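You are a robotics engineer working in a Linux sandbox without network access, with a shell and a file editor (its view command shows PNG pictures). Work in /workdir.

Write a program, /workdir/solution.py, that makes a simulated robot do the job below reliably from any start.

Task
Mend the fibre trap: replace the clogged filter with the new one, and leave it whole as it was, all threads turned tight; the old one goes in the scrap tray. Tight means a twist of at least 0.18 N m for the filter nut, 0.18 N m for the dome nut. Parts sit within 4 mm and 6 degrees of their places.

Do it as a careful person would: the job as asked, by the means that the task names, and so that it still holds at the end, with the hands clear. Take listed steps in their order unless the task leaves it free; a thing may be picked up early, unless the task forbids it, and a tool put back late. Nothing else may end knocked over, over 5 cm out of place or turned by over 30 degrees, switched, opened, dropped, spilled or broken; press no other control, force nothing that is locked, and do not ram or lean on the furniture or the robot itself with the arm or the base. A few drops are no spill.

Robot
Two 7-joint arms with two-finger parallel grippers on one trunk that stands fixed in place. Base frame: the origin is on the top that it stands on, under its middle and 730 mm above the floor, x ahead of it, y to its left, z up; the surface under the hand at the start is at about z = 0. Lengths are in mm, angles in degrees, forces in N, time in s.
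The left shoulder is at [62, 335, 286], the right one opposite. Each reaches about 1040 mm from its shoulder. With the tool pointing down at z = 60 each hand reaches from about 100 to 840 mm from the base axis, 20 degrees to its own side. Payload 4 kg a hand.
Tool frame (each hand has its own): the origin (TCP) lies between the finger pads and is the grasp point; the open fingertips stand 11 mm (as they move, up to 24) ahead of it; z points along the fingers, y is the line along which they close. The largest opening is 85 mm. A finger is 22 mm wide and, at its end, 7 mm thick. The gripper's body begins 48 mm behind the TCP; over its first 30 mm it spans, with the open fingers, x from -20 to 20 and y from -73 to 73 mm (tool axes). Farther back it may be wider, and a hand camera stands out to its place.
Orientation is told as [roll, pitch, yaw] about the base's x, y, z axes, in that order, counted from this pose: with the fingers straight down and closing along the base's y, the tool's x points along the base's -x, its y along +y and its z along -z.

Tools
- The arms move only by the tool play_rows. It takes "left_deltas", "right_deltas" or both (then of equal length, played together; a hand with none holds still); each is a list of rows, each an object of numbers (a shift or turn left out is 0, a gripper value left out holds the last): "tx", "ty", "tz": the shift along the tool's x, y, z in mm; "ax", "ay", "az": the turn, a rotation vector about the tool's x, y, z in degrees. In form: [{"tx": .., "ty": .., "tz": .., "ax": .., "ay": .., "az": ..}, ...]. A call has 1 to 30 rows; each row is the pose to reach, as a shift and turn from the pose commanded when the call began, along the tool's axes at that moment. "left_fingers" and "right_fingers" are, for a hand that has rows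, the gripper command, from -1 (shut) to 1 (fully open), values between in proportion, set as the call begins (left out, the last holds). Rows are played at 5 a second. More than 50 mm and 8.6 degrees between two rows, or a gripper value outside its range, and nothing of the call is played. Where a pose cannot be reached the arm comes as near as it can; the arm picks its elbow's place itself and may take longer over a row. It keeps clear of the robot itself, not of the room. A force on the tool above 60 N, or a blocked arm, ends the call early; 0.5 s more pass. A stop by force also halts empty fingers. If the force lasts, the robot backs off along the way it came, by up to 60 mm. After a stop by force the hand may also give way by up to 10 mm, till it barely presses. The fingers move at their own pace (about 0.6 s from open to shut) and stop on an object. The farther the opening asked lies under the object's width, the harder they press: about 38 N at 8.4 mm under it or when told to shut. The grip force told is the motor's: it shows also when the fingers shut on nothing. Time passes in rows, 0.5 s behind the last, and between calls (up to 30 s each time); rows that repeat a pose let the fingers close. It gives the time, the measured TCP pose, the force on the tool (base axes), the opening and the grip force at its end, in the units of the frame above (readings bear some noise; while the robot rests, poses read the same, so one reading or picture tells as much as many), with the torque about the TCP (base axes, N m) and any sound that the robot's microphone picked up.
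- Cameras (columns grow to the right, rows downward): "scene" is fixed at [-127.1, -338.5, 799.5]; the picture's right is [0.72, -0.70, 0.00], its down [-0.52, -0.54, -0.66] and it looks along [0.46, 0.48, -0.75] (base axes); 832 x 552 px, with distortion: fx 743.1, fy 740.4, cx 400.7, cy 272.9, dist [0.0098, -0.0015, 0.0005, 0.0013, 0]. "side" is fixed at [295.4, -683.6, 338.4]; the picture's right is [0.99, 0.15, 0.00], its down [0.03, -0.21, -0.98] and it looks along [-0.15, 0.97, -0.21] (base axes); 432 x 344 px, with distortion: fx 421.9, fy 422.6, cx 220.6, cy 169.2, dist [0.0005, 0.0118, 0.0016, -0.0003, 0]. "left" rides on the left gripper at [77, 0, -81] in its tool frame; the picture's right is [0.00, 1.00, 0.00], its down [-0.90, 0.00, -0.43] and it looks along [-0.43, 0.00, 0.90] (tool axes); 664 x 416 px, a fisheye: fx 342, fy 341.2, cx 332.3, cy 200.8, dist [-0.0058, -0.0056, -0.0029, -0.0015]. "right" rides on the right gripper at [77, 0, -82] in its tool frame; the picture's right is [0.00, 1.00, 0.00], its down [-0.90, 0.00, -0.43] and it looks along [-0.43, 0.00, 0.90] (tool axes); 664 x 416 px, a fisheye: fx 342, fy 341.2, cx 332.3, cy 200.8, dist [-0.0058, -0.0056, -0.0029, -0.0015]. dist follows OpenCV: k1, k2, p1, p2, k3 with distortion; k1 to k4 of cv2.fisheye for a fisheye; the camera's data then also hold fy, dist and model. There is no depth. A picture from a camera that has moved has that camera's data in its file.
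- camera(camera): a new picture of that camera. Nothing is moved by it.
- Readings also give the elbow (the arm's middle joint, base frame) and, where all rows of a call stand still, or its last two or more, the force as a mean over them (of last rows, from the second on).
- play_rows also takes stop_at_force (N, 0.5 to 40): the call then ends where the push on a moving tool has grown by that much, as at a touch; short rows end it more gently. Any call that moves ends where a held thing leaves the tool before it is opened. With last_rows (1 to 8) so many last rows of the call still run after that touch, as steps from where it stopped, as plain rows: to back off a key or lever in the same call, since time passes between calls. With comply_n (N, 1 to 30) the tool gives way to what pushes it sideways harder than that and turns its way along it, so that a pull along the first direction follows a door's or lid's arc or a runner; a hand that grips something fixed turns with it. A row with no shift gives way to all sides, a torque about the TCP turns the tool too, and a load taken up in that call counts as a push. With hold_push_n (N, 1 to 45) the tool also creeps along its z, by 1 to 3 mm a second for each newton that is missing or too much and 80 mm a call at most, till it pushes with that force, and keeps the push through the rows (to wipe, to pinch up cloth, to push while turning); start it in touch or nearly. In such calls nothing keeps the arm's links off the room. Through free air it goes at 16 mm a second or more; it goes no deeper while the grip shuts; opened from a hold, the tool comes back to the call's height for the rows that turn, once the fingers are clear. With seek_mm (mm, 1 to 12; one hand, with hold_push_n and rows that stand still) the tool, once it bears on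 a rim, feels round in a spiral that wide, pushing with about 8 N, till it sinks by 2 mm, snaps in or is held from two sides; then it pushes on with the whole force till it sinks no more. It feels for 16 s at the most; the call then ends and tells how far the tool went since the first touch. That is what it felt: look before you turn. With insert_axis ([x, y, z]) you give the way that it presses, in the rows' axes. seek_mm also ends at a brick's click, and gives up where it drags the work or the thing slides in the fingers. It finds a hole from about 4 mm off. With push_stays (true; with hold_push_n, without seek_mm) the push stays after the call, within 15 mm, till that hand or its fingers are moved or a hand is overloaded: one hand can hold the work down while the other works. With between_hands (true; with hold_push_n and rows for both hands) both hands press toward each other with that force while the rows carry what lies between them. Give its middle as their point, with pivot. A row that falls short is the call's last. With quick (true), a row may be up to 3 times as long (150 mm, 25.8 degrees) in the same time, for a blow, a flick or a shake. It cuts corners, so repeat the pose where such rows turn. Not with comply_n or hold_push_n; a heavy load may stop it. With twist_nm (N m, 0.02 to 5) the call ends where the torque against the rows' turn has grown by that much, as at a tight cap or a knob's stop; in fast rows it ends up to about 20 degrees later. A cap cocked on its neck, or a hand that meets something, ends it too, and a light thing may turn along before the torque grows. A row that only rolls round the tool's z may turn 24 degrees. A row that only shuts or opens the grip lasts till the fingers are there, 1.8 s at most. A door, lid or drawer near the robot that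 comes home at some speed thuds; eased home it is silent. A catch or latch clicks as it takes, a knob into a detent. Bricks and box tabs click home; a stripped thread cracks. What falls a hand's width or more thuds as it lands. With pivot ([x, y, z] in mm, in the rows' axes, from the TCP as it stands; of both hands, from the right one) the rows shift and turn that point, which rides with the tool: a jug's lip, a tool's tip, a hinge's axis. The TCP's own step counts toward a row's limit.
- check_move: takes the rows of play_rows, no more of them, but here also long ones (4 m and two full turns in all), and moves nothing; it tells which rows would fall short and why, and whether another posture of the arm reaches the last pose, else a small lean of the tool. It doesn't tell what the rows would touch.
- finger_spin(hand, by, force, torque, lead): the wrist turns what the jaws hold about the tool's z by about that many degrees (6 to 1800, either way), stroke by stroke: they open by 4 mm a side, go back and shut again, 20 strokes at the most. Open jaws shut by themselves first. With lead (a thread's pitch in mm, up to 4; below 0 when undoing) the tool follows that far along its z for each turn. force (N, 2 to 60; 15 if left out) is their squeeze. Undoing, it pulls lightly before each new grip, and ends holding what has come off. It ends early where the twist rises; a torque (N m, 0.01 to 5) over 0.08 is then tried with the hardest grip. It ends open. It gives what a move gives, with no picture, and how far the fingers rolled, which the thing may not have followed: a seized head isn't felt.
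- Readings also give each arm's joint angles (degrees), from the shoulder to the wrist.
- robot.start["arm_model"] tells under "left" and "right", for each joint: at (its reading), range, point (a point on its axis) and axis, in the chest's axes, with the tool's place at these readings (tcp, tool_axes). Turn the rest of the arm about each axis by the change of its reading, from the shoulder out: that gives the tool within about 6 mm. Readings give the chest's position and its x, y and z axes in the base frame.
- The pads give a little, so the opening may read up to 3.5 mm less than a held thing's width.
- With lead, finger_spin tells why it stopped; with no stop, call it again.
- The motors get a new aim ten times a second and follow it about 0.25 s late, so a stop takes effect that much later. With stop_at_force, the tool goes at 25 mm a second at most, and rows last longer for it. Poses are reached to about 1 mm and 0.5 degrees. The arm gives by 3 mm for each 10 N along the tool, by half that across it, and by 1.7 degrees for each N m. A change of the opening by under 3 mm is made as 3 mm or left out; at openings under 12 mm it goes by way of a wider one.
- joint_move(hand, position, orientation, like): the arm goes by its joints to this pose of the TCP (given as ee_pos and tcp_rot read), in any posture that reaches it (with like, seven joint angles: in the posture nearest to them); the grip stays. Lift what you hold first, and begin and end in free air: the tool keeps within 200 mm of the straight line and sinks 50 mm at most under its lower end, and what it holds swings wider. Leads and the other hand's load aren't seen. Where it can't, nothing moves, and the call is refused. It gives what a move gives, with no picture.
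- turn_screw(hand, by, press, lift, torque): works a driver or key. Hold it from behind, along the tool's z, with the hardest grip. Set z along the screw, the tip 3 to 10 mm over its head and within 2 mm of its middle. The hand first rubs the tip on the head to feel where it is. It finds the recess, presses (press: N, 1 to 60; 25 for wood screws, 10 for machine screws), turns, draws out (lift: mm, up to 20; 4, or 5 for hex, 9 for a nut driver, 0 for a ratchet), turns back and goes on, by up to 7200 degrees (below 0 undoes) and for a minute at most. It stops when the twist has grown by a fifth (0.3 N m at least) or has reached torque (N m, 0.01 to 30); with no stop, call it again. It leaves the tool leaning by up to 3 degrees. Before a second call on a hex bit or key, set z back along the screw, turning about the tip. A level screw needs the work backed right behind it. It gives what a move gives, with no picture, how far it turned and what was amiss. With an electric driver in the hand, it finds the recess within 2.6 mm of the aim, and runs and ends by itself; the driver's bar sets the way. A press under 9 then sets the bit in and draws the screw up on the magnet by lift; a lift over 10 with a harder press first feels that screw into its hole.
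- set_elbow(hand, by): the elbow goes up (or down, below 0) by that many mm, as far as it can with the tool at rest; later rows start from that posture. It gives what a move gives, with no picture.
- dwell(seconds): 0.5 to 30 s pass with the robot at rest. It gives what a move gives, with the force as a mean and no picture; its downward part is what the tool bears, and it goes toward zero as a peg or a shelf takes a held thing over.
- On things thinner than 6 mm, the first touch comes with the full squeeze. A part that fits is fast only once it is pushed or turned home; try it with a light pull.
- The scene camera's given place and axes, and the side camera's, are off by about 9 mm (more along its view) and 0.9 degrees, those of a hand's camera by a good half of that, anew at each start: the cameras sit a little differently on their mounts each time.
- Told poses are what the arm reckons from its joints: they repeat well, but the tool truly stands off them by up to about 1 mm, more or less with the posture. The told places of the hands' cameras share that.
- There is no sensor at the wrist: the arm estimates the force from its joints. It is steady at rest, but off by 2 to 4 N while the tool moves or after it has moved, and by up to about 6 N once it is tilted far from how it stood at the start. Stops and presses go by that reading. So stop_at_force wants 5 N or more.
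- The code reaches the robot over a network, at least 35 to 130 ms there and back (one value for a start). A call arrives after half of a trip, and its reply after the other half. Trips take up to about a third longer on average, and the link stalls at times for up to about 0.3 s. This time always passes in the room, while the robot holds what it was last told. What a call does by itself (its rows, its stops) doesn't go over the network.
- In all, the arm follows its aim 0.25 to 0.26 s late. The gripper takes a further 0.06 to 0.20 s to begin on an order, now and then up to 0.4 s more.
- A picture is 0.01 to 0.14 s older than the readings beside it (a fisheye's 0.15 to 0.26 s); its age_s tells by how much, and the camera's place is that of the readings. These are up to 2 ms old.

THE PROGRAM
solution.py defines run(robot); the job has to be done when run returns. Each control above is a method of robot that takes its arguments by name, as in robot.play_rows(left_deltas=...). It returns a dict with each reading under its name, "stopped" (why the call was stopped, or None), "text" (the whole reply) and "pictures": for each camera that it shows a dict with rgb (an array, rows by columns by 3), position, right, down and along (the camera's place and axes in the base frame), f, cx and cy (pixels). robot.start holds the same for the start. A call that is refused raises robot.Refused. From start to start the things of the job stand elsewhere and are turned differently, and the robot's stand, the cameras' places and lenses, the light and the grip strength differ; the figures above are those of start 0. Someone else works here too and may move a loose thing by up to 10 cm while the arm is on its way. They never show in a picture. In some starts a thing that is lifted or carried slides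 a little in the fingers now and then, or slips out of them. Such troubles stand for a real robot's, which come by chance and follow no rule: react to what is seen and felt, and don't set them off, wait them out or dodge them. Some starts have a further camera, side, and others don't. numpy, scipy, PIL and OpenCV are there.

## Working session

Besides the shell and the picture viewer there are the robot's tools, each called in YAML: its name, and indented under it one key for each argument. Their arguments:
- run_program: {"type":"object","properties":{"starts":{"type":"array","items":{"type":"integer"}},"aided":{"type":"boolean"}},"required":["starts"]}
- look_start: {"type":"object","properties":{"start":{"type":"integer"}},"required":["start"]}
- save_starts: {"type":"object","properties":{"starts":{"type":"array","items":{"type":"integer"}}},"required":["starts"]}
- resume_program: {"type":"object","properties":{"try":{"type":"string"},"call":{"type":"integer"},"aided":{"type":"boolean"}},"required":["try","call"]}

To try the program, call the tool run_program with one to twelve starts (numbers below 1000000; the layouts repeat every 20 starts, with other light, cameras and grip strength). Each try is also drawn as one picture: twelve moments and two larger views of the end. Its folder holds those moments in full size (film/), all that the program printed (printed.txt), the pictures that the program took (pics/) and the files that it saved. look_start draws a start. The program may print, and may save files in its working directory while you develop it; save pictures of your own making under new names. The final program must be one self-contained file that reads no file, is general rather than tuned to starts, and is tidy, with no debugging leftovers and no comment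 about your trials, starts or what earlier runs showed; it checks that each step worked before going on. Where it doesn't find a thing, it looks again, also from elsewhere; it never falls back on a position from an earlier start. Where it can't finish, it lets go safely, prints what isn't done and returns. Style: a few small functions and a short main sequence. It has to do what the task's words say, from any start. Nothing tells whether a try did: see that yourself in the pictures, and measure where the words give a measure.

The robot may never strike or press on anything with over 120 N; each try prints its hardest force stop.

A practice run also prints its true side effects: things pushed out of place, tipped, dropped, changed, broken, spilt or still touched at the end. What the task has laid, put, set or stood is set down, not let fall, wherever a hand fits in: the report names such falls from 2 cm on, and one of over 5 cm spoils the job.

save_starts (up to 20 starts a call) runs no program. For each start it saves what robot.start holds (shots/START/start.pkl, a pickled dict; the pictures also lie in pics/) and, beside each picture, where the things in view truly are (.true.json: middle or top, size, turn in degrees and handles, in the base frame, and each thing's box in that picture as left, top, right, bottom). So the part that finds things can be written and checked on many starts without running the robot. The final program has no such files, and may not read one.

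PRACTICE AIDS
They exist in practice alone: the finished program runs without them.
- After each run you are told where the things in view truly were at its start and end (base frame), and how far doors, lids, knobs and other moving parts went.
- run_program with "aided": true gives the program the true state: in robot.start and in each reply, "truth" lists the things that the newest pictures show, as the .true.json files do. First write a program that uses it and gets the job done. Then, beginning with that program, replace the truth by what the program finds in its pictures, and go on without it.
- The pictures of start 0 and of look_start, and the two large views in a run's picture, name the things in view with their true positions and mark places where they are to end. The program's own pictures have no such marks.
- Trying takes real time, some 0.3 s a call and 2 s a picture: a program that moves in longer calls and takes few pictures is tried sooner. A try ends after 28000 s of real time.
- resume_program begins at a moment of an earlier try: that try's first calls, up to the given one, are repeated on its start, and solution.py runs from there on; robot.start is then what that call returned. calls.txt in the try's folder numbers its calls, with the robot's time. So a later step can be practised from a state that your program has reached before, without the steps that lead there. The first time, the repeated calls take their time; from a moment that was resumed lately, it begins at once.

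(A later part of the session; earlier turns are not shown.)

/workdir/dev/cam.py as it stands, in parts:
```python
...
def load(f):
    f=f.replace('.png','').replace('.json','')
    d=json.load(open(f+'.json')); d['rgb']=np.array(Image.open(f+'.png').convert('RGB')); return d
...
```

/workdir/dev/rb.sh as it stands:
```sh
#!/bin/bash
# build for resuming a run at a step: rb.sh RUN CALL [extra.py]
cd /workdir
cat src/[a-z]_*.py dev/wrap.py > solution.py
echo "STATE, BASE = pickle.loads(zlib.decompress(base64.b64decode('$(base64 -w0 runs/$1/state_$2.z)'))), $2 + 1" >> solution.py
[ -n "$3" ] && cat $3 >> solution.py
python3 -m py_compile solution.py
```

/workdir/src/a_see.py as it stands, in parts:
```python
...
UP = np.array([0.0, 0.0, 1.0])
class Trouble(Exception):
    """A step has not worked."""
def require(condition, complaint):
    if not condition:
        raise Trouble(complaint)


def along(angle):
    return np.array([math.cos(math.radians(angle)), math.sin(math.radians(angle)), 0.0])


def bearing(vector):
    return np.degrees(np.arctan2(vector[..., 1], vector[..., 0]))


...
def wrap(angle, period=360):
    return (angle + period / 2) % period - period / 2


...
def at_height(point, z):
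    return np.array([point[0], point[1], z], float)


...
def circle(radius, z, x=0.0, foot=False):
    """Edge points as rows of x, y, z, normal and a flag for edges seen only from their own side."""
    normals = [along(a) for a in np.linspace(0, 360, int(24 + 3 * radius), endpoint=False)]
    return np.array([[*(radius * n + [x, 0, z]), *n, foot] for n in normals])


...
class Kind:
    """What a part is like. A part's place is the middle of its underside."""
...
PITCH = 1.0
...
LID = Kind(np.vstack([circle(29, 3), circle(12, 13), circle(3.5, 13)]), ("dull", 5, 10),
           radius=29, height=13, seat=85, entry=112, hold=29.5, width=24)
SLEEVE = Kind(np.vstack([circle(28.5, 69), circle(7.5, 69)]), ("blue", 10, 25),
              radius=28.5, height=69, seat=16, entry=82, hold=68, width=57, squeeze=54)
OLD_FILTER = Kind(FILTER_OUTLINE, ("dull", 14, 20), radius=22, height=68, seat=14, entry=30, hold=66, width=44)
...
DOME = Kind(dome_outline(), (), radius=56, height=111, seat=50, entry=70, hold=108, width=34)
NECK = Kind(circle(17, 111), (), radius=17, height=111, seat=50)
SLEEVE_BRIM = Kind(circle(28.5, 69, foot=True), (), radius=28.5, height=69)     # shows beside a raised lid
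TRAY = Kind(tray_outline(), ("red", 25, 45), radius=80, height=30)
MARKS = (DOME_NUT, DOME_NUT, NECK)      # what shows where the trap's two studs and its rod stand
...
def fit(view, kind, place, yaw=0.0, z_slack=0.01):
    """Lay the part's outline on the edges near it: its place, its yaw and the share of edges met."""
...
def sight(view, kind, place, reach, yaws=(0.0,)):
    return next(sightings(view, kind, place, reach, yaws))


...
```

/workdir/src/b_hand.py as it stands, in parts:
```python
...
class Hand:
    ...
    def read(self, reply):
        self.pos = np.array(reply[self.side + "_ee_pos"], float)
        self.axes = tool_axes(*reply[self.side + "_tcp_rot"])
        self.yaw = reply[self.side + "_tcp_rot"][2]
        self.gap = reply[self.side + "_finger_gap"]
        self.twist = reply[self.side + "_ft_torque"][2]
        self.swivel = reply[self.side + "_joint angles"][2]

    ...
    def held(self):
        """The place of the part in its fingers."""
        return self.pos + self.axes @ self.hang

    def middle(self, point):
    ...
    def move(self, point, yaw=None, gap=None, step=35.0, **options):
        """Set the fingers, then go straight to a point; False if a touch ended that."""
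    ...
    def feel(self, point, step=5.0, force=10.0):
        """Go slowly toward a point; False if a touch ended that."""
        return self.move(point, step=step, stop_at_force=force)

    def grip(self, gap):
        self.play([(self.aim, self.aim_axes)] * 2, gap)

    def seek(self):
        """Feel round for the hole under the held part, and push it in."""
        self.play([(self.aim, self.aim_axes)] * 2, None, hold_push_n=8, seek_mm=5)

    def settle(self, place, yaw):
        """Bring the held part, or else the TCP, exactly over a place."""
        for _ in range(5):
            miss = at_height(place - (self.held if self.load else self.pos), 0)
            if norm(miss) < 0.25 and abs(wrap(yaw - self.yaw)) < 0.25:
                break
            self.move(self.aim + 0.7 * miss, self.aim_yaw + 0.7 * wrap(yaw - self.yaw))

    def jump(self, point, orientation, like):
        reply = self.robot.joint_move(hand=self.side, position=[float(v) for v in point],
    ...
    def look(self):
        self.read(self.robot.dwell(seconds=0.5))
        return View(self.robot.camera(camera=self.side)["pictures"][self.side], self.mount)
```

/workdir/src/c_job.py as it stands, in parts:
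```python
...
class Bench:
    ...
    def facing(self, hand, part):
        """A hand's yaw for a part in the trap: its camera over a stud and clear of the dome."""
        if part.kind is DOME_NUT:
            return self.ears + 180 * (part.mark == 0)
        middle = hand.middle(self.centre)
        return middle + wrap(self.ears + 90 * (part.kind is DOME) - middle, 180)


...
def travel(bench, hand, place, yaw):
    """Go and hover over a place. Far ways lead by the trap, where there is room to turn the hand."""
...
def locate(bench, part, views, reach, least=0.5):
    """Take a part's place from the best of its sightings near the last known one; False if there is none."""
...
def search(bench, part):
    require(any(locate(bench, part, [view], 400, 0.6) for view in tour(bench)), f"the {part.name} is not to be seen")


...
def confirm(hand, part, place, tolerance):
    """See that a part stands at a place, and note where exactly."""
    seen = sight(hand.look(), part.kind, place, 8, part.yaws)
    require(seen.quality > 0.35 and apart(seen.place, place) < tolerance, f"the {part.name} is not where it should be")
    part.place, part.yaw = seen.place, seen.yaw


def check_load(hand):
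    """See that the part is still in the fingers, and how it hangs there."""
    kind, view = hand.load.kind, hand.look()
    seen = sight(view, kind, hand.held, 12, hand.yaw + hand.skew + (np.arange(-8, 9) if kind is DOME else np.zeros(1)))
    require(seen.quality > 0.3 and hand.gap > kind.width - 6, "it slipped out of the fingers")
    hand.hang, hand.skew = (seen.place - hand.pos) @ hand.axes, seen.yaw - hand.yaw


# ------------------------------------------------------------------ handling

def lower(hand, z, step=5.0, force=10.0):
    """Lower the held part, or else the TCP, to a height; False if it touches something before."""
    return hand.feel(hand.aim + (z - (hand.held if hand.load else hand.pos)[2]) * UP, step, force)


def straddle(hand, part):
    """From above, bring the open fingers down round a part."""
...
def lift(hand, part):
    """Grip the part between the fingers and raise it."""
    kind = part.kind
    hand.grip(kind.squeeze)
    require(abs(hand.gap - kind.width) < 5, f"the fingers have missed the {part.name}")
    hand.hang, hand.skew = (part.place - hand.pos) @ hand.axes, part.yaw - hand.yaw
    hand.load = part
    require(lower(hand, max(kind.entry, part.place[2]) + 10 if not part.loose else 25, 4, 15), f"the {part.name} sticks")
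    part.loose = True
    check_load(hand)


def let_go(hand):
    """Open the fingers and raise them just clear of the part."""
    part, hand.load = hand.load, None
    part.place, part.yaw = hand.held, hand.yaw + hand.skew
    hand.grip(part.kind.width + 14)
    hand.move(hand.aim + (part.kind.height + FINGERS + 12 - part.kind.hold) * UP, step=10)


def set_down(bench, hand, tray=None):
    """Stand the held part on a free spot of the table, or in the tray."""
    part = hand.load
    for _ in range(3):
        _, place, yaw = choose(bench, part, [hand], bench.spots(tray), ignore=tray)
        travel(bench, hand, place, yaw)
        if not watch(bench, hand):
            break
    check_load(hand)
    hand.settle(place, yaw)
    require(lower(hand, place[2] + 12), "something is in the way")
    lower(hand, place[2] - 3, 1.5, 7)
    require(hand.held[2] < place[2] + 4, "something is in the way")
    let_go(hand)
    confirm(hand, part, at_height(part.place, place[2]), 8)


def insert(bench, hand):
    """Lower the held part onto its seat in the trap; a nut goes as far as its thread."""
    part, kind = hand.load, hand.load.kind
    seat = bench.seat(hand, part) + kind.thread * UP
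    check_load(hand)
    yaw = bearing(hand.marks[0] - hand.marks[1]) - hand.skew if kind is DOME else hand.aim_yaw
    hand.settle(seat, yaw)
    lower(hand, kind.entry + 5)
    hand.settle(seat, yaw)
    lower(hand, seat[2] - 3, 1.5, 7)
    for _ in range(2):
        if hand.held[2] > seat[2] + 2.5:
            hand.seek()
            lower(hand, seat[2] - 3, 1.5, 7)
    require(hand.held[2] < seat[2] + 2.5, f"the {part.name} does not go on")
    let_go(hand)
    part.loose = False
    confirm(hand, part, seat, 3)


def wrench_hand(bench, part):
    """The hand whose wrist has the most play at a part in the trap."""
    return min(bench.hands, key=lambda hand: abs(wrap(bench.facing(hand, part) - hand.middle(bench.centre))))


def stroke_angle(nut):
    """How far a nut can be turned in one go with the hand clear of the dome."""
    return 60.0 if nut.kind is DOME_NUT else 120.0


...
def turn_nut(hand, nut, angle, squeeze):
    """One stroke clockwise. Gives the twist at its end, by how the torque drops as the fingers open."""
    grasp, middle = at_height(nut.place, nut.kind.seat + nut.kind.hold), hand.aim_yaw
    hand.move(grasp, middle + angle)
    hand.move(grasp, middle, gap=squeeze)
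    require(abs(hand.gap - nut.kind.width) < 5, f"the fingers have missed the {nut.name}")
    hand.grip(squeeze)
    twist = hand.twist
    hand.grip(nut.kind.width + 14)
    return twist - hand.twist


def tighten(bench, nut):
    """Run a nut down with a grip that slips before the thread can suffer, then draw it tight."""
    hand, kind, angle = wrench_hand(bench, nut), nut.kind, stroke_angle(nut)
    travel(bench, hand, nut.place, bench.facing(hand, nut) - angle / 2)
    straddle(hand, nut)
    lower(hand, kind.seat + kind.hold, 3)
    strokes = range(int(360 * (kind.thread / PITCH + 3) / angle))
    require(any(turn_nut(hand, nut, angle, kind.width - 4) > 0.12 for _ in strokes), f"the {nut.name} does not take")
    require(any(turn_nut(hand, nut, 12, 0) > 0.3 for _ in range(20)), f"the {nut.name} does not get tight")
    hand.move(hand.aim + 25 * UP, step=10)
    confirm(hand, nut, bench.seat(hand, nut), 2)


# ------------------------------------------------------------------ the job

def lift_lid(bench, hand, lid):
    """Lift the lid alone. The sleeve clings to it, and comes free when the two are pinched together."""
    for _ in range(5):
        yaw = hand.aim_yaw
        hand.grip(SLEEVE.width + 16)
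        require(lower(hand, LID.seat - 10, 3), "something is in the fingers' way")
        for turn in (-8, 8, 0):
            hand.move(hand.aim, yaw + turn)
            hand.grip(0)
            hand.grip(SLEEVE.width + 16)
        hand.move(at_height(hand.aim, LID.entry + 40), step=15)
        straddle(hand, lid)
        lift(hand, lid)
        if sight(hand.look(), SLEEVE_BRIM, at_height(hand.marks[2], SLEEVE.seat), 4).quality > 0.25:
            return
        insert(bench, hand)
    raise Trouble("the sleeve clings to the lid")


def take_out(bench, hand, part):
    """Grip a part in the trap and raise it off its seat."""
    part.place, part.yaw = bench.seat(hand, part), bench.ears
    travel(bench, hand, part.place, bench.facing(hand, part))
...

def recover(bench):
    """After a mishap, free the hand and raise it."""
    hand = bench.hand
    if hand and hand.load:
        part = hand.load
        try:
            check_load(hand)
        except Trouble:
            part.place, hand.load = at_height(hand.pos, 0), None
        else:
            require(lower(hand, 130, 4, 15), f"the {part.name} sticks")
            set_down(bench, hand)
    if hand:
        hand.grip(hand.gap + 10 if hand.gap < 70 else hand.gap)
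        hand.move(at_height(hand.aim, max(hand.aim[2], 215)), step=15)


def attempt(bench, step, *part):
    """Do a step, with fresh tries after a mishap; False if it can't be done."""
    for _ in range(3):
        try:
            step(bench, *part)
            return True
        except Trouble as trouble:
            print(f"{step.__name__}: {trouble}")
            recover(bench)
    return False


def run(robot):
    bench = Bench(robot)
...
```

View /workdir/dev/m.png

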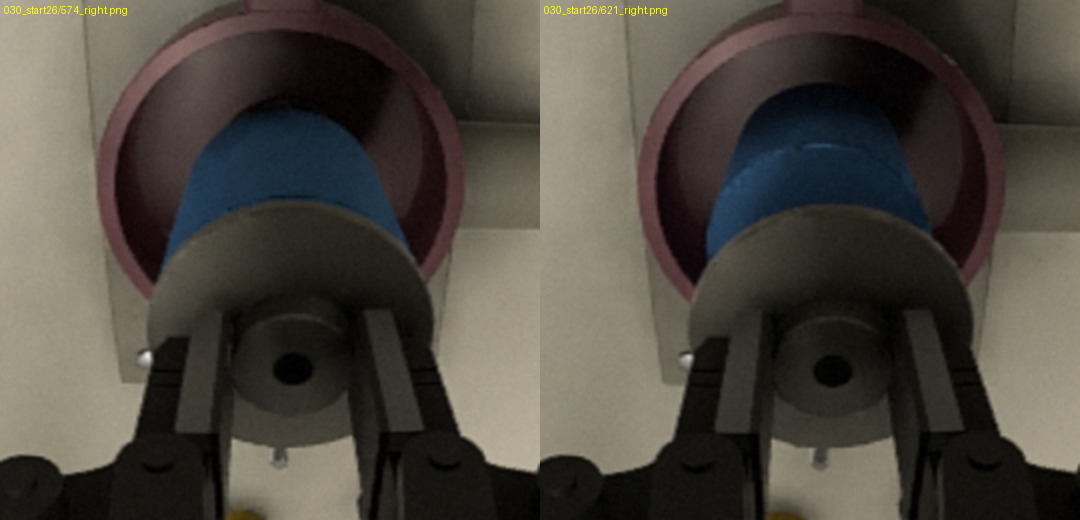

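```bash
cd /workdir; cat > dev/ed.py <<'E'
import re
def setdef(path, name, text):
    """replace a top-level def (or method) by name"""
    s = open(path).read()
    m = re.search(r'^( *)def %s\(' % name, s, re.M); ind = m[1]
    e = re.search(r'\n\n+(?= {0,%d}[^\s])' % len(ind), s[m.end():])
    end = m.end() + e.start() if e else len(s.rstrip('\n'))
    open(path, 'w').write(s[:m.start()] + text.strip('\n') + s[end:])
def sub(path, a, b):
    s = open(path).read(); assert s.count(a) == 1, (s.count(a), a)
    open(path, 'w').write(s.replace(a, b))
A, B, C = '/workdir/src/a_see.py', '/workdir/src/b_hand.py', '/workdir/src/c_job.py'
E
python3 - <<'E'
import sys; sys.path.insert(0,'dev')
from ed import *
sub(A, '''SLEEVE_BRIM = Kind(circle(28.5, 69, foot=True), (), radius=28.5, height=69)     # shows beside a raised lid
''', '''BRIM = Kind(SLEEVE.outline[SLEEVE.outline[:, 0] < -18], (), radius=28.5, height=69)     # seen past a raised lid
''')
sub(A, 'width=57, squeeze=54', 'width=57, squeeze=53')
setdef(B, 'settle', '''
    def settle(self, place, yaw):
        """Bring the held part, or else the TCP, exactly over a place."""
        for _ in range(8):
            miss = at_height(place - self.held, 0)
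            if norm(miss) < 0.4 and abs(wrap(yaw - self.yaw)) < 0.3:
                break
            self.move(self.aim + 0.6 * miss, self.aim_yaw + 0.6 * wrap(yaw - self.yaw))
''')
sub(B, '''        """The place of the part in its fingers."""
        return self.pos + self.axes @ self.hang
''', '''        """The place of the part in its fingers, or else of the TCP."""
        return self.pos + self.axes @ self.hang if self.load else self.pos

    def holds(self, kind):
        return max(kind.width - 5, kind.squeeze + 1.5) < self.gap < kind.width + 5
''')
setdef(C, 'check_load', '''
def check_load(hand):
    """See that the part is still in the fingers, and how it hangs there now."""
    kind, view = hand.load.kind, hand.look()
    require(hand.holds(kind), "it slipped out of the fingers")
    seen = sight(view, kind, hand.held, 10, hand.yaw + hand.skew + (np.arange(-12, 13) if kind is DOME else np.zeros(1)))
    if seen.quality > 0.35:
        place, yaw, _ = fit(view, kind, seen.place, seen.yaw, 3.0 if kind is DOME else 0.01)
        hand.hang, hand.skew = (place - hand.pos) @ hand.axes, yaw - hand.yaw
''')
setdef(C, 'lower', '''
def lower(hand, z, step=5.0, force=10.0):
    """Bring the held part, or else the TCP, slowly to a height; False if it touches something before."""
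    return hand.feel(hand.aim + (z - hand.held[2]) * UP, step, force)
''')
sub(C, '''    require(abs(hand.gap - kind.width) < 5, f"the fingers have missed the {part.name}")
    hand.hang''', '''    require(hand.holds(kind), f"the fingers have missed the {part.name}")
    hand.hang''')
sub(C, "require(hand.held[2] < place[2] + 4,", "require(hand.held[2] < place[2] + 8,")
sub(C, "require(lower(hand, place[2] + 12), \"something is in the way\")", "lower(hand, place[2] + 15)")
setdef(C, 'insert', '''
def insert(bench, hand):
    """Lower the held part onto its seat in the trap; a nut goes as far as its thread."""
    part, kind = hand.load, hand.load.kind
    seat = bench.seat(hand, part) + kind.thread * UP
    home = seat[2] + (4 if kind.thread else 7)
    check_load(hand)
    for aside in (0 * UP, 0 * UP, *(0.8 * along(angle) for angle in (0, 180, 90, 270))):
        for height in (hand.held[2], kind.entry + 6):
            lower(hand, height)
            check_load(hand)
            hand.settle(seat + aside, bearing(hand.marks[0] - hand.marks[1]) - hand.skew if kind is DOME else hand.aim_yaw)
        lower(hand, seat[2] - 3, 1.5, 7)
        if hand.held[2] > home and kind is not DOME and aside.any():
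            hand.seek()
            lower(hand, seat[2] - 3, 1.5, 7)
        if hand.held[2] < home:
            let_go(hand)
            part.loose = False
            return confirm(hand, part, seat, 3.5)
    raise Trouble(f"the {part.name} does not go on")
''')
setdef(C, 'insert', '''
def line_up(hand, place):
    """Bring the held part exactly over a place in the trap, the dome with its ears over the studs."""
    check_load(hand)
    hand.settle(place, bearing(hand.marks[0] - hand.marks[1]) - hand.skew if hand.load.kind is DOME else hand.aim_yaw)


def insert(bench, hand):
    """Lower the held part onto its seat in the trap; a nut goes as far as its thread."""
    part, kind = hand.load, hand.load.kind
    seat = bench.seat(hand, part) + kind.thread * UP
    home = seat[2] + (4 if kind.thread else 7)
    line_up(hand, seat)
    for aside in (0 * UP, 0 * UP, *(0.8 * along(angle) for angle in (0, 180, 90, 270))):
        lower(hand, kind.entry + 6)
        line_up(hand, seat + aside)
        lower(hand, seat[2] - 3, 1.5, 7)
        if hand.held[2] > home and kind is not DOME:
            hand.seek()
            lower(hand, seat[2] - 3, 1.5, 7)
        if hand.held[2] < home:
            let_go(hand)
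            part.loose = False
            return confirm(hand, part, seat, 3.5)
    raise Trouble(f"the {part.name} does not go on")
''')
setdef(C, 'tighten', '''
def tighten(bench, nut):
    """Run a nut down with a grip that slips before the thread can suffer, then draw it tight in short strokes."""
    hand, kind, angle = wrench_hand(bench, nut), nut.kind, stroke_angle(nut)
    travel(bench, hand, nut.place, bench.facing(hand, nut) - angle / 2)
    straddle(hand, nut)
    lower(hand, kind.seat + kind.hold, 3)
    twists = [0.0]
    while min(twists[-2:]) < 0.28:
        require(len(twists) < 360 * kind.thread / PITCH / angle + 30, f"the {nut.name} does not get tight")
        twists.append(turn_nut(hand, nut, 12, 0) if twists[-1] > 0.12 else turn_nut(hand, nut, angle, kind.width - 4))
    hand.move(hand.aim + 25 * UP, step=10)
    confirm(hand, nut, bench.seat(hand, nut), 2)
''')
sub(C, '''    require(abs(hand.gap - nut.kind.width) < 5, f"the fingers''', '''    require(hand.holds(nut.kind), f"the fingers''')
sub(C, '''require(abs(hand.gap - kind.width) < 5, f"the fingers''', '''require(hand.holds(kind), f"the fingers''')
setdef(C, 'lift_lid', '''
def lift_lid(bench, hand, lid):
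    """Lift the lid alone. The sleeve may cling to it, and comes free when the two are pinched together."""
    yaw = hand.aim_yaw
    for _ in range(6):
        hand.grip(SLEEVE.width + 16)
        for z, turn in ((LID.seat - 9, -6), (LID.seat + 10, 6)):
            require(lower(hand, z, 3), "something is in the fingers' way")
            hand.settle(lid.place, yaw + turn)
            hand.grip(0)
            lower(hand, z + 7, 3)
            lower(hand, z - 1, 3, 7)
            hand.grip(SLEEVE.width + 16)
        hand.move(at_height(hand.aim, LID.entry + 40), yaw, step=15)
        straddle(hand, lid)
        lift(hand, lid)
        lower(hand, LID.seat + 48)
        if sight(hand.look(), BRIM, at_height(hand.marks[2], SLEEVE.seat), 4, [hand.yaw]).quality > 0.4:
            return
        insert(bench, hand)
    raise Trouble("the sleeve clings to the lid")
''')
setdef(C, 'recover', '''
def recover(bench):
    """After a mishap, stand aside what the hand still holds, and raise it with open fingers."""
    hand = bench.hand
    if hand.load and hand.holds(hand.load.kind):
        require(lower(hand, max(hand.held[2], 125), 4, 15), f"the {hand.load.name} sticks")
        hand.load.loose = True
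        set_down(bench, hand)
    lost, hand.load = hand.load, None
    hand.grip(min((lost.kind.width if lost else hand.gap) + 14, 80))
    hand.move(at_height(hand.aim, max(hand.aim[2], 215)), step=15)
    if lost:
        lost.place = at_height(hand.pos, 0)
        if not locate(bench, lost, [hand.look()], 115, 0.55):
            search(bench, lost)
''')
setdef(C, 'attempt', '''
def attempt(bench, step, *part):
    """Do a step, with fresh tries after a mishap; False if it can't be done."""
    for tries in range(4):
        try:
            if tries:
                recover(bench)
            step(bench, *part)
            return True
        except (Trouble, bench.hands[0].robot.Refused) as trouble:
            print(f"{step.__name__}: {trouble}")
    return False
''')
E
grep -n "^def line_up\|^def insert" src/c_job.py; ls runs/030_start26/ | tr '\n' ' '; sed -n '464,468p' runs/030_start26/calls.txt; sed -n '951,956p' runs/030_start26/calls.txt; dev/rb.sh 030_start26 953
```

```text
317:def line_up(hand, place):
323:def insert(bench, hand):
calls.txt film film.png log.txt pics printed.txt solution.py state_488.z state_586.z state_630.z state_674.z state_720.z state_756.z state_805.z state_953.z 464 1043.6 s play_rows
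465 1044.7 s dwell
466 1044.7 s camera
467 1046.0 s play_rows
468 1049.7 s play_rows
951 1827.6 s play_rows
952 1828.7 s dwell
953 1828.7 s camera
954 1830.7 s play_rows
955 1831.4 s play_rows
956 1836.3 s joint_move
```

```bash
cd /workdir && wc -l src/*.py solution.py && cat src/a_see.py
```

```text
   297 src/a_see.py
   129 src/b_hand.py
   500 src/c_job.py
  1060 solution.py
  1986 total
"""Replace the filter of the fibre trap. Lengths are in mm, angles in degrees, in the base frame."""
import math
from dataclasses import dataclass
from itertools import combinations, product

import cv2
import numpy as np
from numpy.linalg import norm
from scipy.optimize import least_squares
from scipy.spatial.transform import Rotation

UP = np.array([0.0, 0.0, 1.0])


class Trouble(Exception):
    """A step has not worked."""


def require(condition, complaint):
    if not condition:
        raise Trouble(complaint)


def along(angle):
    return np.array([math.cos(math.radians(angle)), math.sin(math.radians(angle)), 0.0])


def bearing(vector):
    return np.degrees(np.arctan2(vector[..., 1], vector[..., 0]))


def apart(a, b):
    return norm((a - b)[..., :2], axis=-1)


def wrap(angle, period=360):
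    return (angle + period / 2) % period - period / 2


def spin(angle):
    return Rotation.from_euler("z", angle, degrees=True).as_matrix()


def at_height(point, z):
    return np.array([point[0], point[1], z], float)


# ------------------------------------------------------------------ the parts

def circle(radius, z, x=0.0, foot=False):
    """Edge points as rows of x, y, z, normal and a flag for edges seen only from their own side."""
    normals = [along(a) for a in np.linspace(0, 360, int(24 + 3 * radius), endpoint=False)]
    return np.array([[*(radius * n + [x, 0, z]), *n, foot] for n in normals])


def both_ends(edges):
    return np.vstack([edges, np.multiply(edges, [-1, -1, 1, -1, -1, 1, 1])])


def dome_outline():
    ear = [[x, 12 * s, z, 0, s, 0, z == 0] for x in range(60, 100, 2) for s in (-1, 1) for z in (0, 6)]
    ear += [[101, y, 6, 1, 0, 0, False] for y in range(-10, 11, 2)]
    return np.vstack([both_ends([*ear, *circle(3.9, 6, STUD)]), circle(17, 111), circle(56, 0, foot=True)])


def tray_outline():
    return both_ends([[x, 55, 30, 0, 1, 0, False] for x in range(-50, 51, 2)]
                     + [[65, y, 30, 1, 0, 0, False] for y in range(-40, 41, 2)])


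PAINTS = {
    "black": lambda r, g, b: (g < 0.55) & (r < 1.3 * g + 0.03) & (b < 1.5 * g + 0.03),
    "yellow": lambda r, g, b: (b < 0.55 * g) & (r < 1.6 * g),
    "blue": lambda r, g, b: b > 1.7 * r,
    "red": lambda r, g, b: (r > 2 * g) & (r > 2 * b) & (r > 0.2),
    "pale": lambda r, g, b: (g > 0.3) & (abs(r - g) < 0.15 * g) & (abs(b - g) < 0.2 * g),
    "dull": lambda r, g, b: (g < 0.8) & (r < 1.5 * g) & (b < 1.3 * g),
}


@dataclass(frozen=True, eq=False)
class Kind:
    """What a part is like. A part's place is the middle of its underside."""
    outline: np.ndarray     # its edges
    paint: tuple            # colour of the top face, and the two radii between which it shows
    radius: float
    height: float
    seat: float = 0.0       # height of its place in the whole trap
    entry: float = 0.0      # height of its place where it meets what guides it there
    hold: float = 0.0       # height of the grasp point over its place
    width: float = 0.0      # between the pads
    squeeze: float = 0.0    # opening asked to hold it
    thread: float = 0.0     # length of thread that a nut runs down


STUD = 88.0                 # from the rod to each stud
PITCH = 1.0
FILTER_OUTLINE = np.vstack([circle(22, 68), circle(12, 68)])
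DOME_NUT = Kind(np.vstack([circle(12.1, 14), circle(3.35, 14), circle(12.6, 0, foot=True)]), ("black", 5, 10),
                radius=13, height=14, seat=56, entry=70, hold=28, width=25, thread=6)
FILTER_NUT = Kind(np.vstack([circle(13.1, 14), circle(3.35, 14), circle(13.6, 0, foot=True)]), ("yellow", 5, 11),
                  radius=14, height=14, seat=98, entry=112, hold=28, width=27, thread=6)
LID = Kind(np.vstack([circle(29, 3), circle(12, 13), circle(3.5, 13)]), ("dull", 5, 10),
           radius=29, height=13, seat=85, entry=112, hold=29.5, width=24)
SLEEVE = Kind(np.vstack([circle(28.5, 69), circle(7.5, 69)]), ("blue", 10, 25),
              radius=28.5, height=69, seat=16, entry=82, hold=68, width=57, squeeze=53)
OLD_FILTER = Kind(FILTER_OUTLINE, ("dull", 14, 20), radius=22, height=68, seat=14, entry=30, hold=66, width=44)
NEW_FILTER = Kind(FILTER_OUTLINE, ("pale", 14, 20), radius=22, height=68, seat=14, entry=30, hold=66, width=44)
DOME = Kind(dome_outline(), (), radius=56, height=111, seat=50, entry=70, hold=108, width=34)
NECK = Kind(circle(17, 111), (), radius=17, height=111, seat=50)
BRIM = Kind(SLEEVE.outline[SLEEVE.outline[:, 0] < -18], (), radius=28.5, height=69)     # seen past a raised lid
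TRAY = Kind(tray_outline(), ("red", 25, 45), radius=80, height=30)
MARKS = (DOME_NUT, DOME_NUT, NECK)      # what shows where the trap's two studs and its rod stand


# ------------------------------------------------------------------ seeing

class View:
    """A hand camera's picture, in colours relative to the table's, and where it was taken."""

    def __init__(self, picture, mount):
        self.lens = picture
        u, _, vt = np.linalg.svd(np.array([picture[k] for k in ("right", "down", "along")], float))
        self.told_eye, self.told_axes = np.array(picture["position"], float), u @ vt
        self.correct(mount)
        rgb = cv2.GaussianBlur(picture["rgb"].astype(np.float32), (0, 0), 0.7)
        colours = rgb[::4, ::4].reshape(-1, 3)
        light = colours.sum(1)
        self.image = rgb / np.median(colours[light >= np.percentile(light, 60)], axis=0)

    def correct(self, mount):
        """Allow for the camera's shift and turn on its mount."""
        self.eye = self.told_eye + mount[:3] @ self.told_axes
        self.axes = Rotation.from_rotvec(mount[3:], degrees=True).as_matrix() @ self.told_axes

    def ray(self, point):
        return self.axes @ (point - self.eye)

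    def sample(self, points):
        """The colours seen at a grid of points; black outside the picture."""
        x, y, z = np.moveaxis((points - self.eye) @ self.axes.T, -1, 0)
        off = np.hypot(x, y) + 1e-9
        angle = np.arctan2(off, z)
        scale = angle * np.polyval([*self.lens["dist"][3::-1], 1], np.minimum(angle, 1.3) ** 2) / off
        u = self.lens["f"] * x * scale + self.lens["cx"]
        v = self.lens["fy"] * y * scale + self.lens["cy"]
        return cv2.remap(self.image, u.astype(np.float32), v.astype(np.float32), cv2.INTER_CUBIC).clip(0)

    def plan(self, centre, half):
        """The level plane round a point as seen from straight above, at a pixel to the mm."""
        return self.sample(centre + grid(half))


@dataclass
class Sighting:
    place: np.ndarray
    yaw: float
    quality: float          # share of the outline that lies on edges, times the share of right colour


def grid(half):
    x, y = np.meshgrid(*2 * [np.arange(-half, half + 1.0)])
    return np.dstack([x, y, 0 * x])


def slopes(plan):
    light = np.log(plan + 0.15)
    return [cv2.Sobel(light, cv2.CV_32F, *order, scale=1 / 8) for order in ((1, 0), (0, 1))]


def painted(plan, paint):
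    return PAINTS[paint](*np.moveaxis(plan, -1, 0))


def turned(outline, yaw):
    return outline[:, :3] @ spin(yaw).T, outline[:, 3:6] @ spin(yaw).T


def match(view, kind, place, reach, yaws=(0.0,)):
    """For each yaw, a map round a place of how well the edges and the colour there agree with such a part."""
    size = int(apart(kind.outline[:, :3], UP).max() + 2)
    half = reach + size
    score = np.zeros((len(yaws), 2 * half + 1, 2 * half + 1), np.float32)
    for z in np.unique(kind.outline[:, 2]):
        gx, gy = slopes(view.plan(place + z * UP, half))
        energy = (gx * gx + gy * gy).sum(2) + 0.03 ** 2
        edges = (gx * gx - gy * gy).sum(2) / energy, (2 * gx * gy).sum(2) / energy
        for layer, yaw in zip(score, yaws):
            points, normals = turned(kind.outline[kind.outline[:, 2] == z], yaw)
            (x, y, _), (nx, ny, _) = (points + size).round().astype(int).T, normals.T
            for seen, wanted in zip(edges, (nx * nx - ny * ny, 2 * nx * ny)):
                kernel = np.zeros((2 * size + 1, 2 * size + 1))
                np.add.at(kernel, (y, x), wanted / len(kind.outline))
                layer += cv2.filter2D(seen, -1, kernel)
    if kind.paint:
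        paint, inner, outer = kind.paint
        ring = abs(norm(grid(outer), axis=2) - (inner + outer) / 2) <= (outer - inner) / 2
        face = painted(view.plan(place + kind.height * UP, half), paint)
        score *= cv2.filter2D(face.astype(np.float32), -1, ring / ring.sum())
    return score[:, size:-size, size:-size]


def fit(view, kind, place, yaw=0.0, z_slack=0.01):
    """Lay the part's outline on the edges near it: its place, its yaw and the share of edges met."""
    place, z = np.array(place, float), place[2]
    steps = np.arange(-16, 17) / 4
    for span in (2.5, 2.0, 1.5, 1.2, 1.2):
        points, normals = turned(kind.outline, yaw)
        sight = place + points - view.eye
        outward = (normals * sight).sum(1)
        seen = (kind.outline[:, 6] == 0) | (outward < 0)
        pixel = norm(sight, axis=1, keepdims=True) / view.lens["f"]
        profile = view.sample((place + points)[:, None] + (pixel * steps)[..., None] * normals[:, None])
        edge = 4 * norm(np.gradient(profile, axis=1), axis=2)
        crest = (edge[:, 1:-1] >= edge[:, :-2]) & (edge[:, 1:-1] > edge[:, 2:])
        k = 1 + (crest * edge[:, 1:-1] * np.exp(-0.5 * (steps[1:-1] / span) ** 2)).argmax(1)
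        a, b, c = (edge[np.arange(len(k)), k + d] for d in (-1, 0, 1))
        found = steps[k] + np.clip((a - c) / np.minimum(a - 2 * b + c, -1e-9), -1, 1) / 8
        trust = seen * b ** 2 / (b ** 2 + (0.08 * (profile.mean((1, 2)) + 0.15)) ** 2)
        effect = np.c_[normals[:, :2], -outward / sight[:, 2],
                       np.radians(np.cross(points, normals)[:, 2])] / pixel
        prior, shift = np.array([1e-3, 1e-3, z_slack ** -2, 1e-3]), np.zeros(4)
        for _ in range(6):
            miss = found - effect @ shift
            weighted = effect.T * trust / (1 + (miss / (0.4 * span)) ** 2) ** 2
            shift = np.linalg.solve(weighted @ effect + np.diag(prior),
                                    weighted @ found + prior * [0, 0, z - place[2], 0])
        place, yaw = place + shift[:3], yaw + shift[3]
    return place, yaw, float((trust * (abs(miss) < 1)).sum() / seen.sum())


def sightings(view, kind, place, reach, yaws=(0.0,), count=1):
    """The likeliest such parts within reach of a place and at its height."""
    maps, places = match(view, kind, place, reach, yaws), place + grid(reach)
    score = np.where(apart(places, place) <= reach, maps.max(0), -1)
    for _ in range(count):
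        k = np.unravel_index(score.argmax(), score.shape)
        spot, yaw, share = fit(view, kind, places[k], yaws[maps[:, k[0], k[1]].argmax()])
        yield Sighting(spot, yaw, math.sqrt(share * max(score[k], 0)))
        score[apart(places, places[k]) < 20] = -1


def sight(view, kind, place, reach, yaws=(0.0,)):
    return next(sightings(view, kind, place, reach, yaws))


def find_marks(view, near):
    """Two black nuts at the studs' distance with the dome's neck between them, the left one first."""
    best, marks = 0.3, None
    for a, b in combinations(sightings(view, DOME_NUT, at_height(near, DOME_NUT.seat), 300, count=8), 2):
        if abs(apart(a.place, b.place) - 2 * STUD) < 10:
            neck = sight(view, NECK, at_height((a.place + b.place) / 2, NECK.seat), 10)
            quality = min(a.quality, b.quality, neck.quality)
            if quality > best:
                best, marks = quality, np.array([*sorted((a.place, b.place), key=lambda p: -p[1]), neck.place])
    return marks


def calibrate(views, marks):
    """The camera's error on its mount and the marks' places, from pictures of them taken all round."""
    tops = np.outer([kind.height for kind in MARKS], UP)

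    def misfit(guess):
        spots = np.c_[guess[6:].reshape(-1, 2), marks[:, 2]] + tops
        for view in views:
            view.correct(guess[:6])
        return np.concatenate([guess[:3] * 0.06, guess[3:6] * 0.5, [apart(*spots[:2]) - 2 * STUD]]
                              + [view.ray(spots[k]) - ray * norm(spots[k] - view.eye) for view, k, ray in rays])

    guess = np.r_[np.zeros(6), marks[:, :2].ravel()]
    for reach in (18, 6, 3):
        rays = []
        for view, k in product(views, range(3)):
            seen = sight(view, MARKS[k], marks[k], reach)
            if seen.quality > 0.4:
                ray = view.ray(seen.place + tops[k])
                rays.append((view, k, ray / norm(ray)))
        guess = least_squares(misfit, guess, loss="cauchy", f_scale=0.5).x
        misses = norm(misfit(guess)[7:].reshape(-1, 3), axis=1)
        marks = np.c_[guess[6:].reshape(-1, 2), marks[:, 2]]
    require((misses < 1).sum() >= 1.5 * len(views), "the pictures of the trap do not agree")
    return guess[:6], marks


def bare_table(view, centre, half):
    """A mask round a point on the table of the wide areas that are seen to be bare."""
    plan = view.plan(centre, half)
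    gx, gy = slopes(cv2.GaussianBlur(plan, (0, 0), 1.0))
    room = distances((np.hypot(gx, gy).mean(2) < 0.025) & painted(plan, "pale"))
    areas = cv2.connectedComponents((room > 12).astype(np.uint8))[1]
    return distances(~np.isin(areas, areas[room > 55]), edge=True) <= 12


def distances(mask, edge=False):
    """How far each point of a mask lies inside it."""
    padded = np.pad(mask, 1, constant_values=edge).astype(np.uint8)
    return cv2.distanceTransform(padded, cv2.DIST_L2, 5)[1:-1, 1:-1]
```

```bash
cd /workdir && cat src/b_hand.py
```

```text
# ------------------------------------------------------------------ one arm

FINGERS = 24.0              # from the TCP to the fingertips
NEAREST, STRETCH = 266.0, 715.0     # from the shoulder: to the TCP in plan, and to the wrist
WRIST = 310.0               # from the wrist to the TCP


def tool_axes(roll, pitch, yaw):
    return Rotation.from_euler("xyz", [roll, pitch, yaw], degrees=True).as_matrix() @ np.diag([-1.0, 1.0, -1.0])


class Hand:
    """An arm that works with its fingers pointing down."""

    def __init__(self, robot, side):
        self.robot, self.side = robot, side
        self.shoulder = np.array([62.0, 335.0 if side == "left" else -335.0, 286.0])
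        self.mount = np.zeros(6)    # its camera's error
        self.marks = None           # where it sees the studs and the rod
        self.load = None            # the part in its fingers
        self.hang, self.skew = np.zeros(3), 0.0     # that part's place and yaw, from the tool's
        self.read(robot.start)
        self.aim, self.aim_axes = self.pos, self.axes

    def read(self, reply):
        self.pos = np.array(reply[self.side + "_ee_pos"], float)
        self.axes = tool_axes(*reply[self.side + "_tcp_rot"])
        self.yaw = reply[self.side + "_tcp_rot"][2]
        self.gap = reply[self.side + "_finger_gap"]
        self.twist = reply[self.side + "_ft_torque"][2]
        self.swivel = reply[self.side + "_joint angles"][2]

    @property
    def aim_yaw(self):
        return float(bearing(-self.aim_axes[:, 0]))

    @property
    def held(self):
        """The place of the part in its fingers, or else of the TCP."""
        return self.pos + self.axes @ self.hang if self.load else self.pos

    def holds(self, kind):
        return max(kind.width - 5, kind.squeeze + 1.5) < self.gap < kind.width + 5

    def middle(self, point):
        """The yaw at which the wrist is in the middle of its range."""
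        return bearing(point - self.shoulder) + 180

    def wound(self, point, yaw):
        return self.middle(point) + wrap(yaw - self.middle(point))

    def farthest(self, z):
        return math.sqrt(STRETCH ** 2 - (z + WRIST - self.shoulder[2]) ** 2)

    def within_reach(self, point):
        out = apart(point, self.shoulder)
        return point + (np.clip(out, NEAREST, self.farthest(point[2])) - out) * along(bearing(point - self.shoulder))

    def play(self, poses, gap, **options):
        """Pass through poses; False if a touch ended that."""
        rows = []
        for point, axes in poses:
            turn = Rotation.from_matrix(self.aim_axes.T @ axes).as_rotvec(degrees=True)
            rows.append(dict(zip(("tx", "ty", "tz", "ax", "ay", "az"),
                                 map(float, [*(point - self.aim) @ self.aim_axes, *turn]))))
        if gap is not None:
            options[self.side + "_fingers"] = gap / 42.5 - 1
        reply = self.robot.play_rows(**{self.side + "_deltas": rows}, **options)
        self.read(reply)
        stopped, short = reply["stopped"] or "", "out of reach" in reply["text"]
        far = norm(poses[-1][0] - self.aim) > 25
        self.aim, self.aim_axes = (self.pos, self.axes) if stopped or short else poses[-1]
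        if far or "hold_push_n" in options:
            self.aim = self.pos
        require("left the tool" not in stopped, "it slipped out of the fingers")
        require(not short, "the arm does not reach")
        require(not stopped or "stop_at_force" in options or "hold_push_n" in options, stopped)
        return not stopped

    def move(self, point, yaw=None, gap=None, step=35.0, **options):
        """Set the fingers, then go straight to a point; False if a touch ended that."""
        start = self.wound(self.aim, self.aim_yaw)
        turn = 0.0 if yaw is None else self.wound(point, yaw) - start
        count = math.ceil(max(norm(point - self.aim) / step, abs(turn) / 8, 1))
        shares = [0] * (0 if gap is None else 3) + [(k + 1) / count for k in range(count)]
        poses = [(self.within_reach(self.aim + s * (point - self.aim)), tool_axes(0, 0, start + s * turn))
                 for s in shares]
        return all(self.play(poses[k:k + 20], gap, **options) for k in range(0, len(poses), 20))

    def feel(self, point, step=5.0, force=10.0):
        """Go slowly toward a point; False if a touch ended that."""
        return self.move(point, step=step, stop_at_force=force)

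    def grip(self, gap):
        self.play([(self.aim, self.aim_axes)] * 2, gap)

    def seek(self):
        """Feel round for the hole under the held part, and push it in."""
        self.play([(self.aim, self.aim_axes)] * 2, None, hold_push_n=8, seek_mm=5)

    def settle(self, place, yaw):
        """Bring the held part, or else the TCP, exactly over a place."""
        for _ in range(8):
            miss = at_height(place - self.held, 0)
            if norm(miss) < 0.4 and abs(wrap(yaw - self.yaw)) < 0.3:
                break
            self.move(self.aim + 0.6 * miss, self.aim_yaw + 0.6 * wrap(yaw - self.yaw))

    def jump(self, point, orientation, like):
        reply = self.robot.joint_move(hand=self.side, position=[float(v) for v in point],
                                      orientation=[float(v) for v in orientation], like=[float(v) for v in like])
        self.read(reply)
        self.aim, self.aim_axes = (self.pos, self.axes) if reply["stopped"] else (point, tool_axes(*orientation))
        require(not reply["stopped"], reply["stopped"])

    def swing(self, point, yaw):
        """Go by the joints to a point in free air, with the elbow up."""
        sign, middle = np.sign(self.shoulder[1]), self.middle(point)
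        self.jump(point, [0, 0, wrap(yaw)], [sign * (180 - middle), 15, 0, 105, 0, 60, sign * wrap(middle - yaw)])

    def rest(self):
        """Raise the arm out of the other one's way."""
        self.jump(self.shoulder + [420, 0, 514], [0, 65, 180], [0, -5, 0, 50, 0, 70, 0])

    def look(self):
        self.read(self.robot.dwell(seconds=0.5))
        return View(self.robot.camera(camera=self.side)["pictures"][self.side], self.mount)
```

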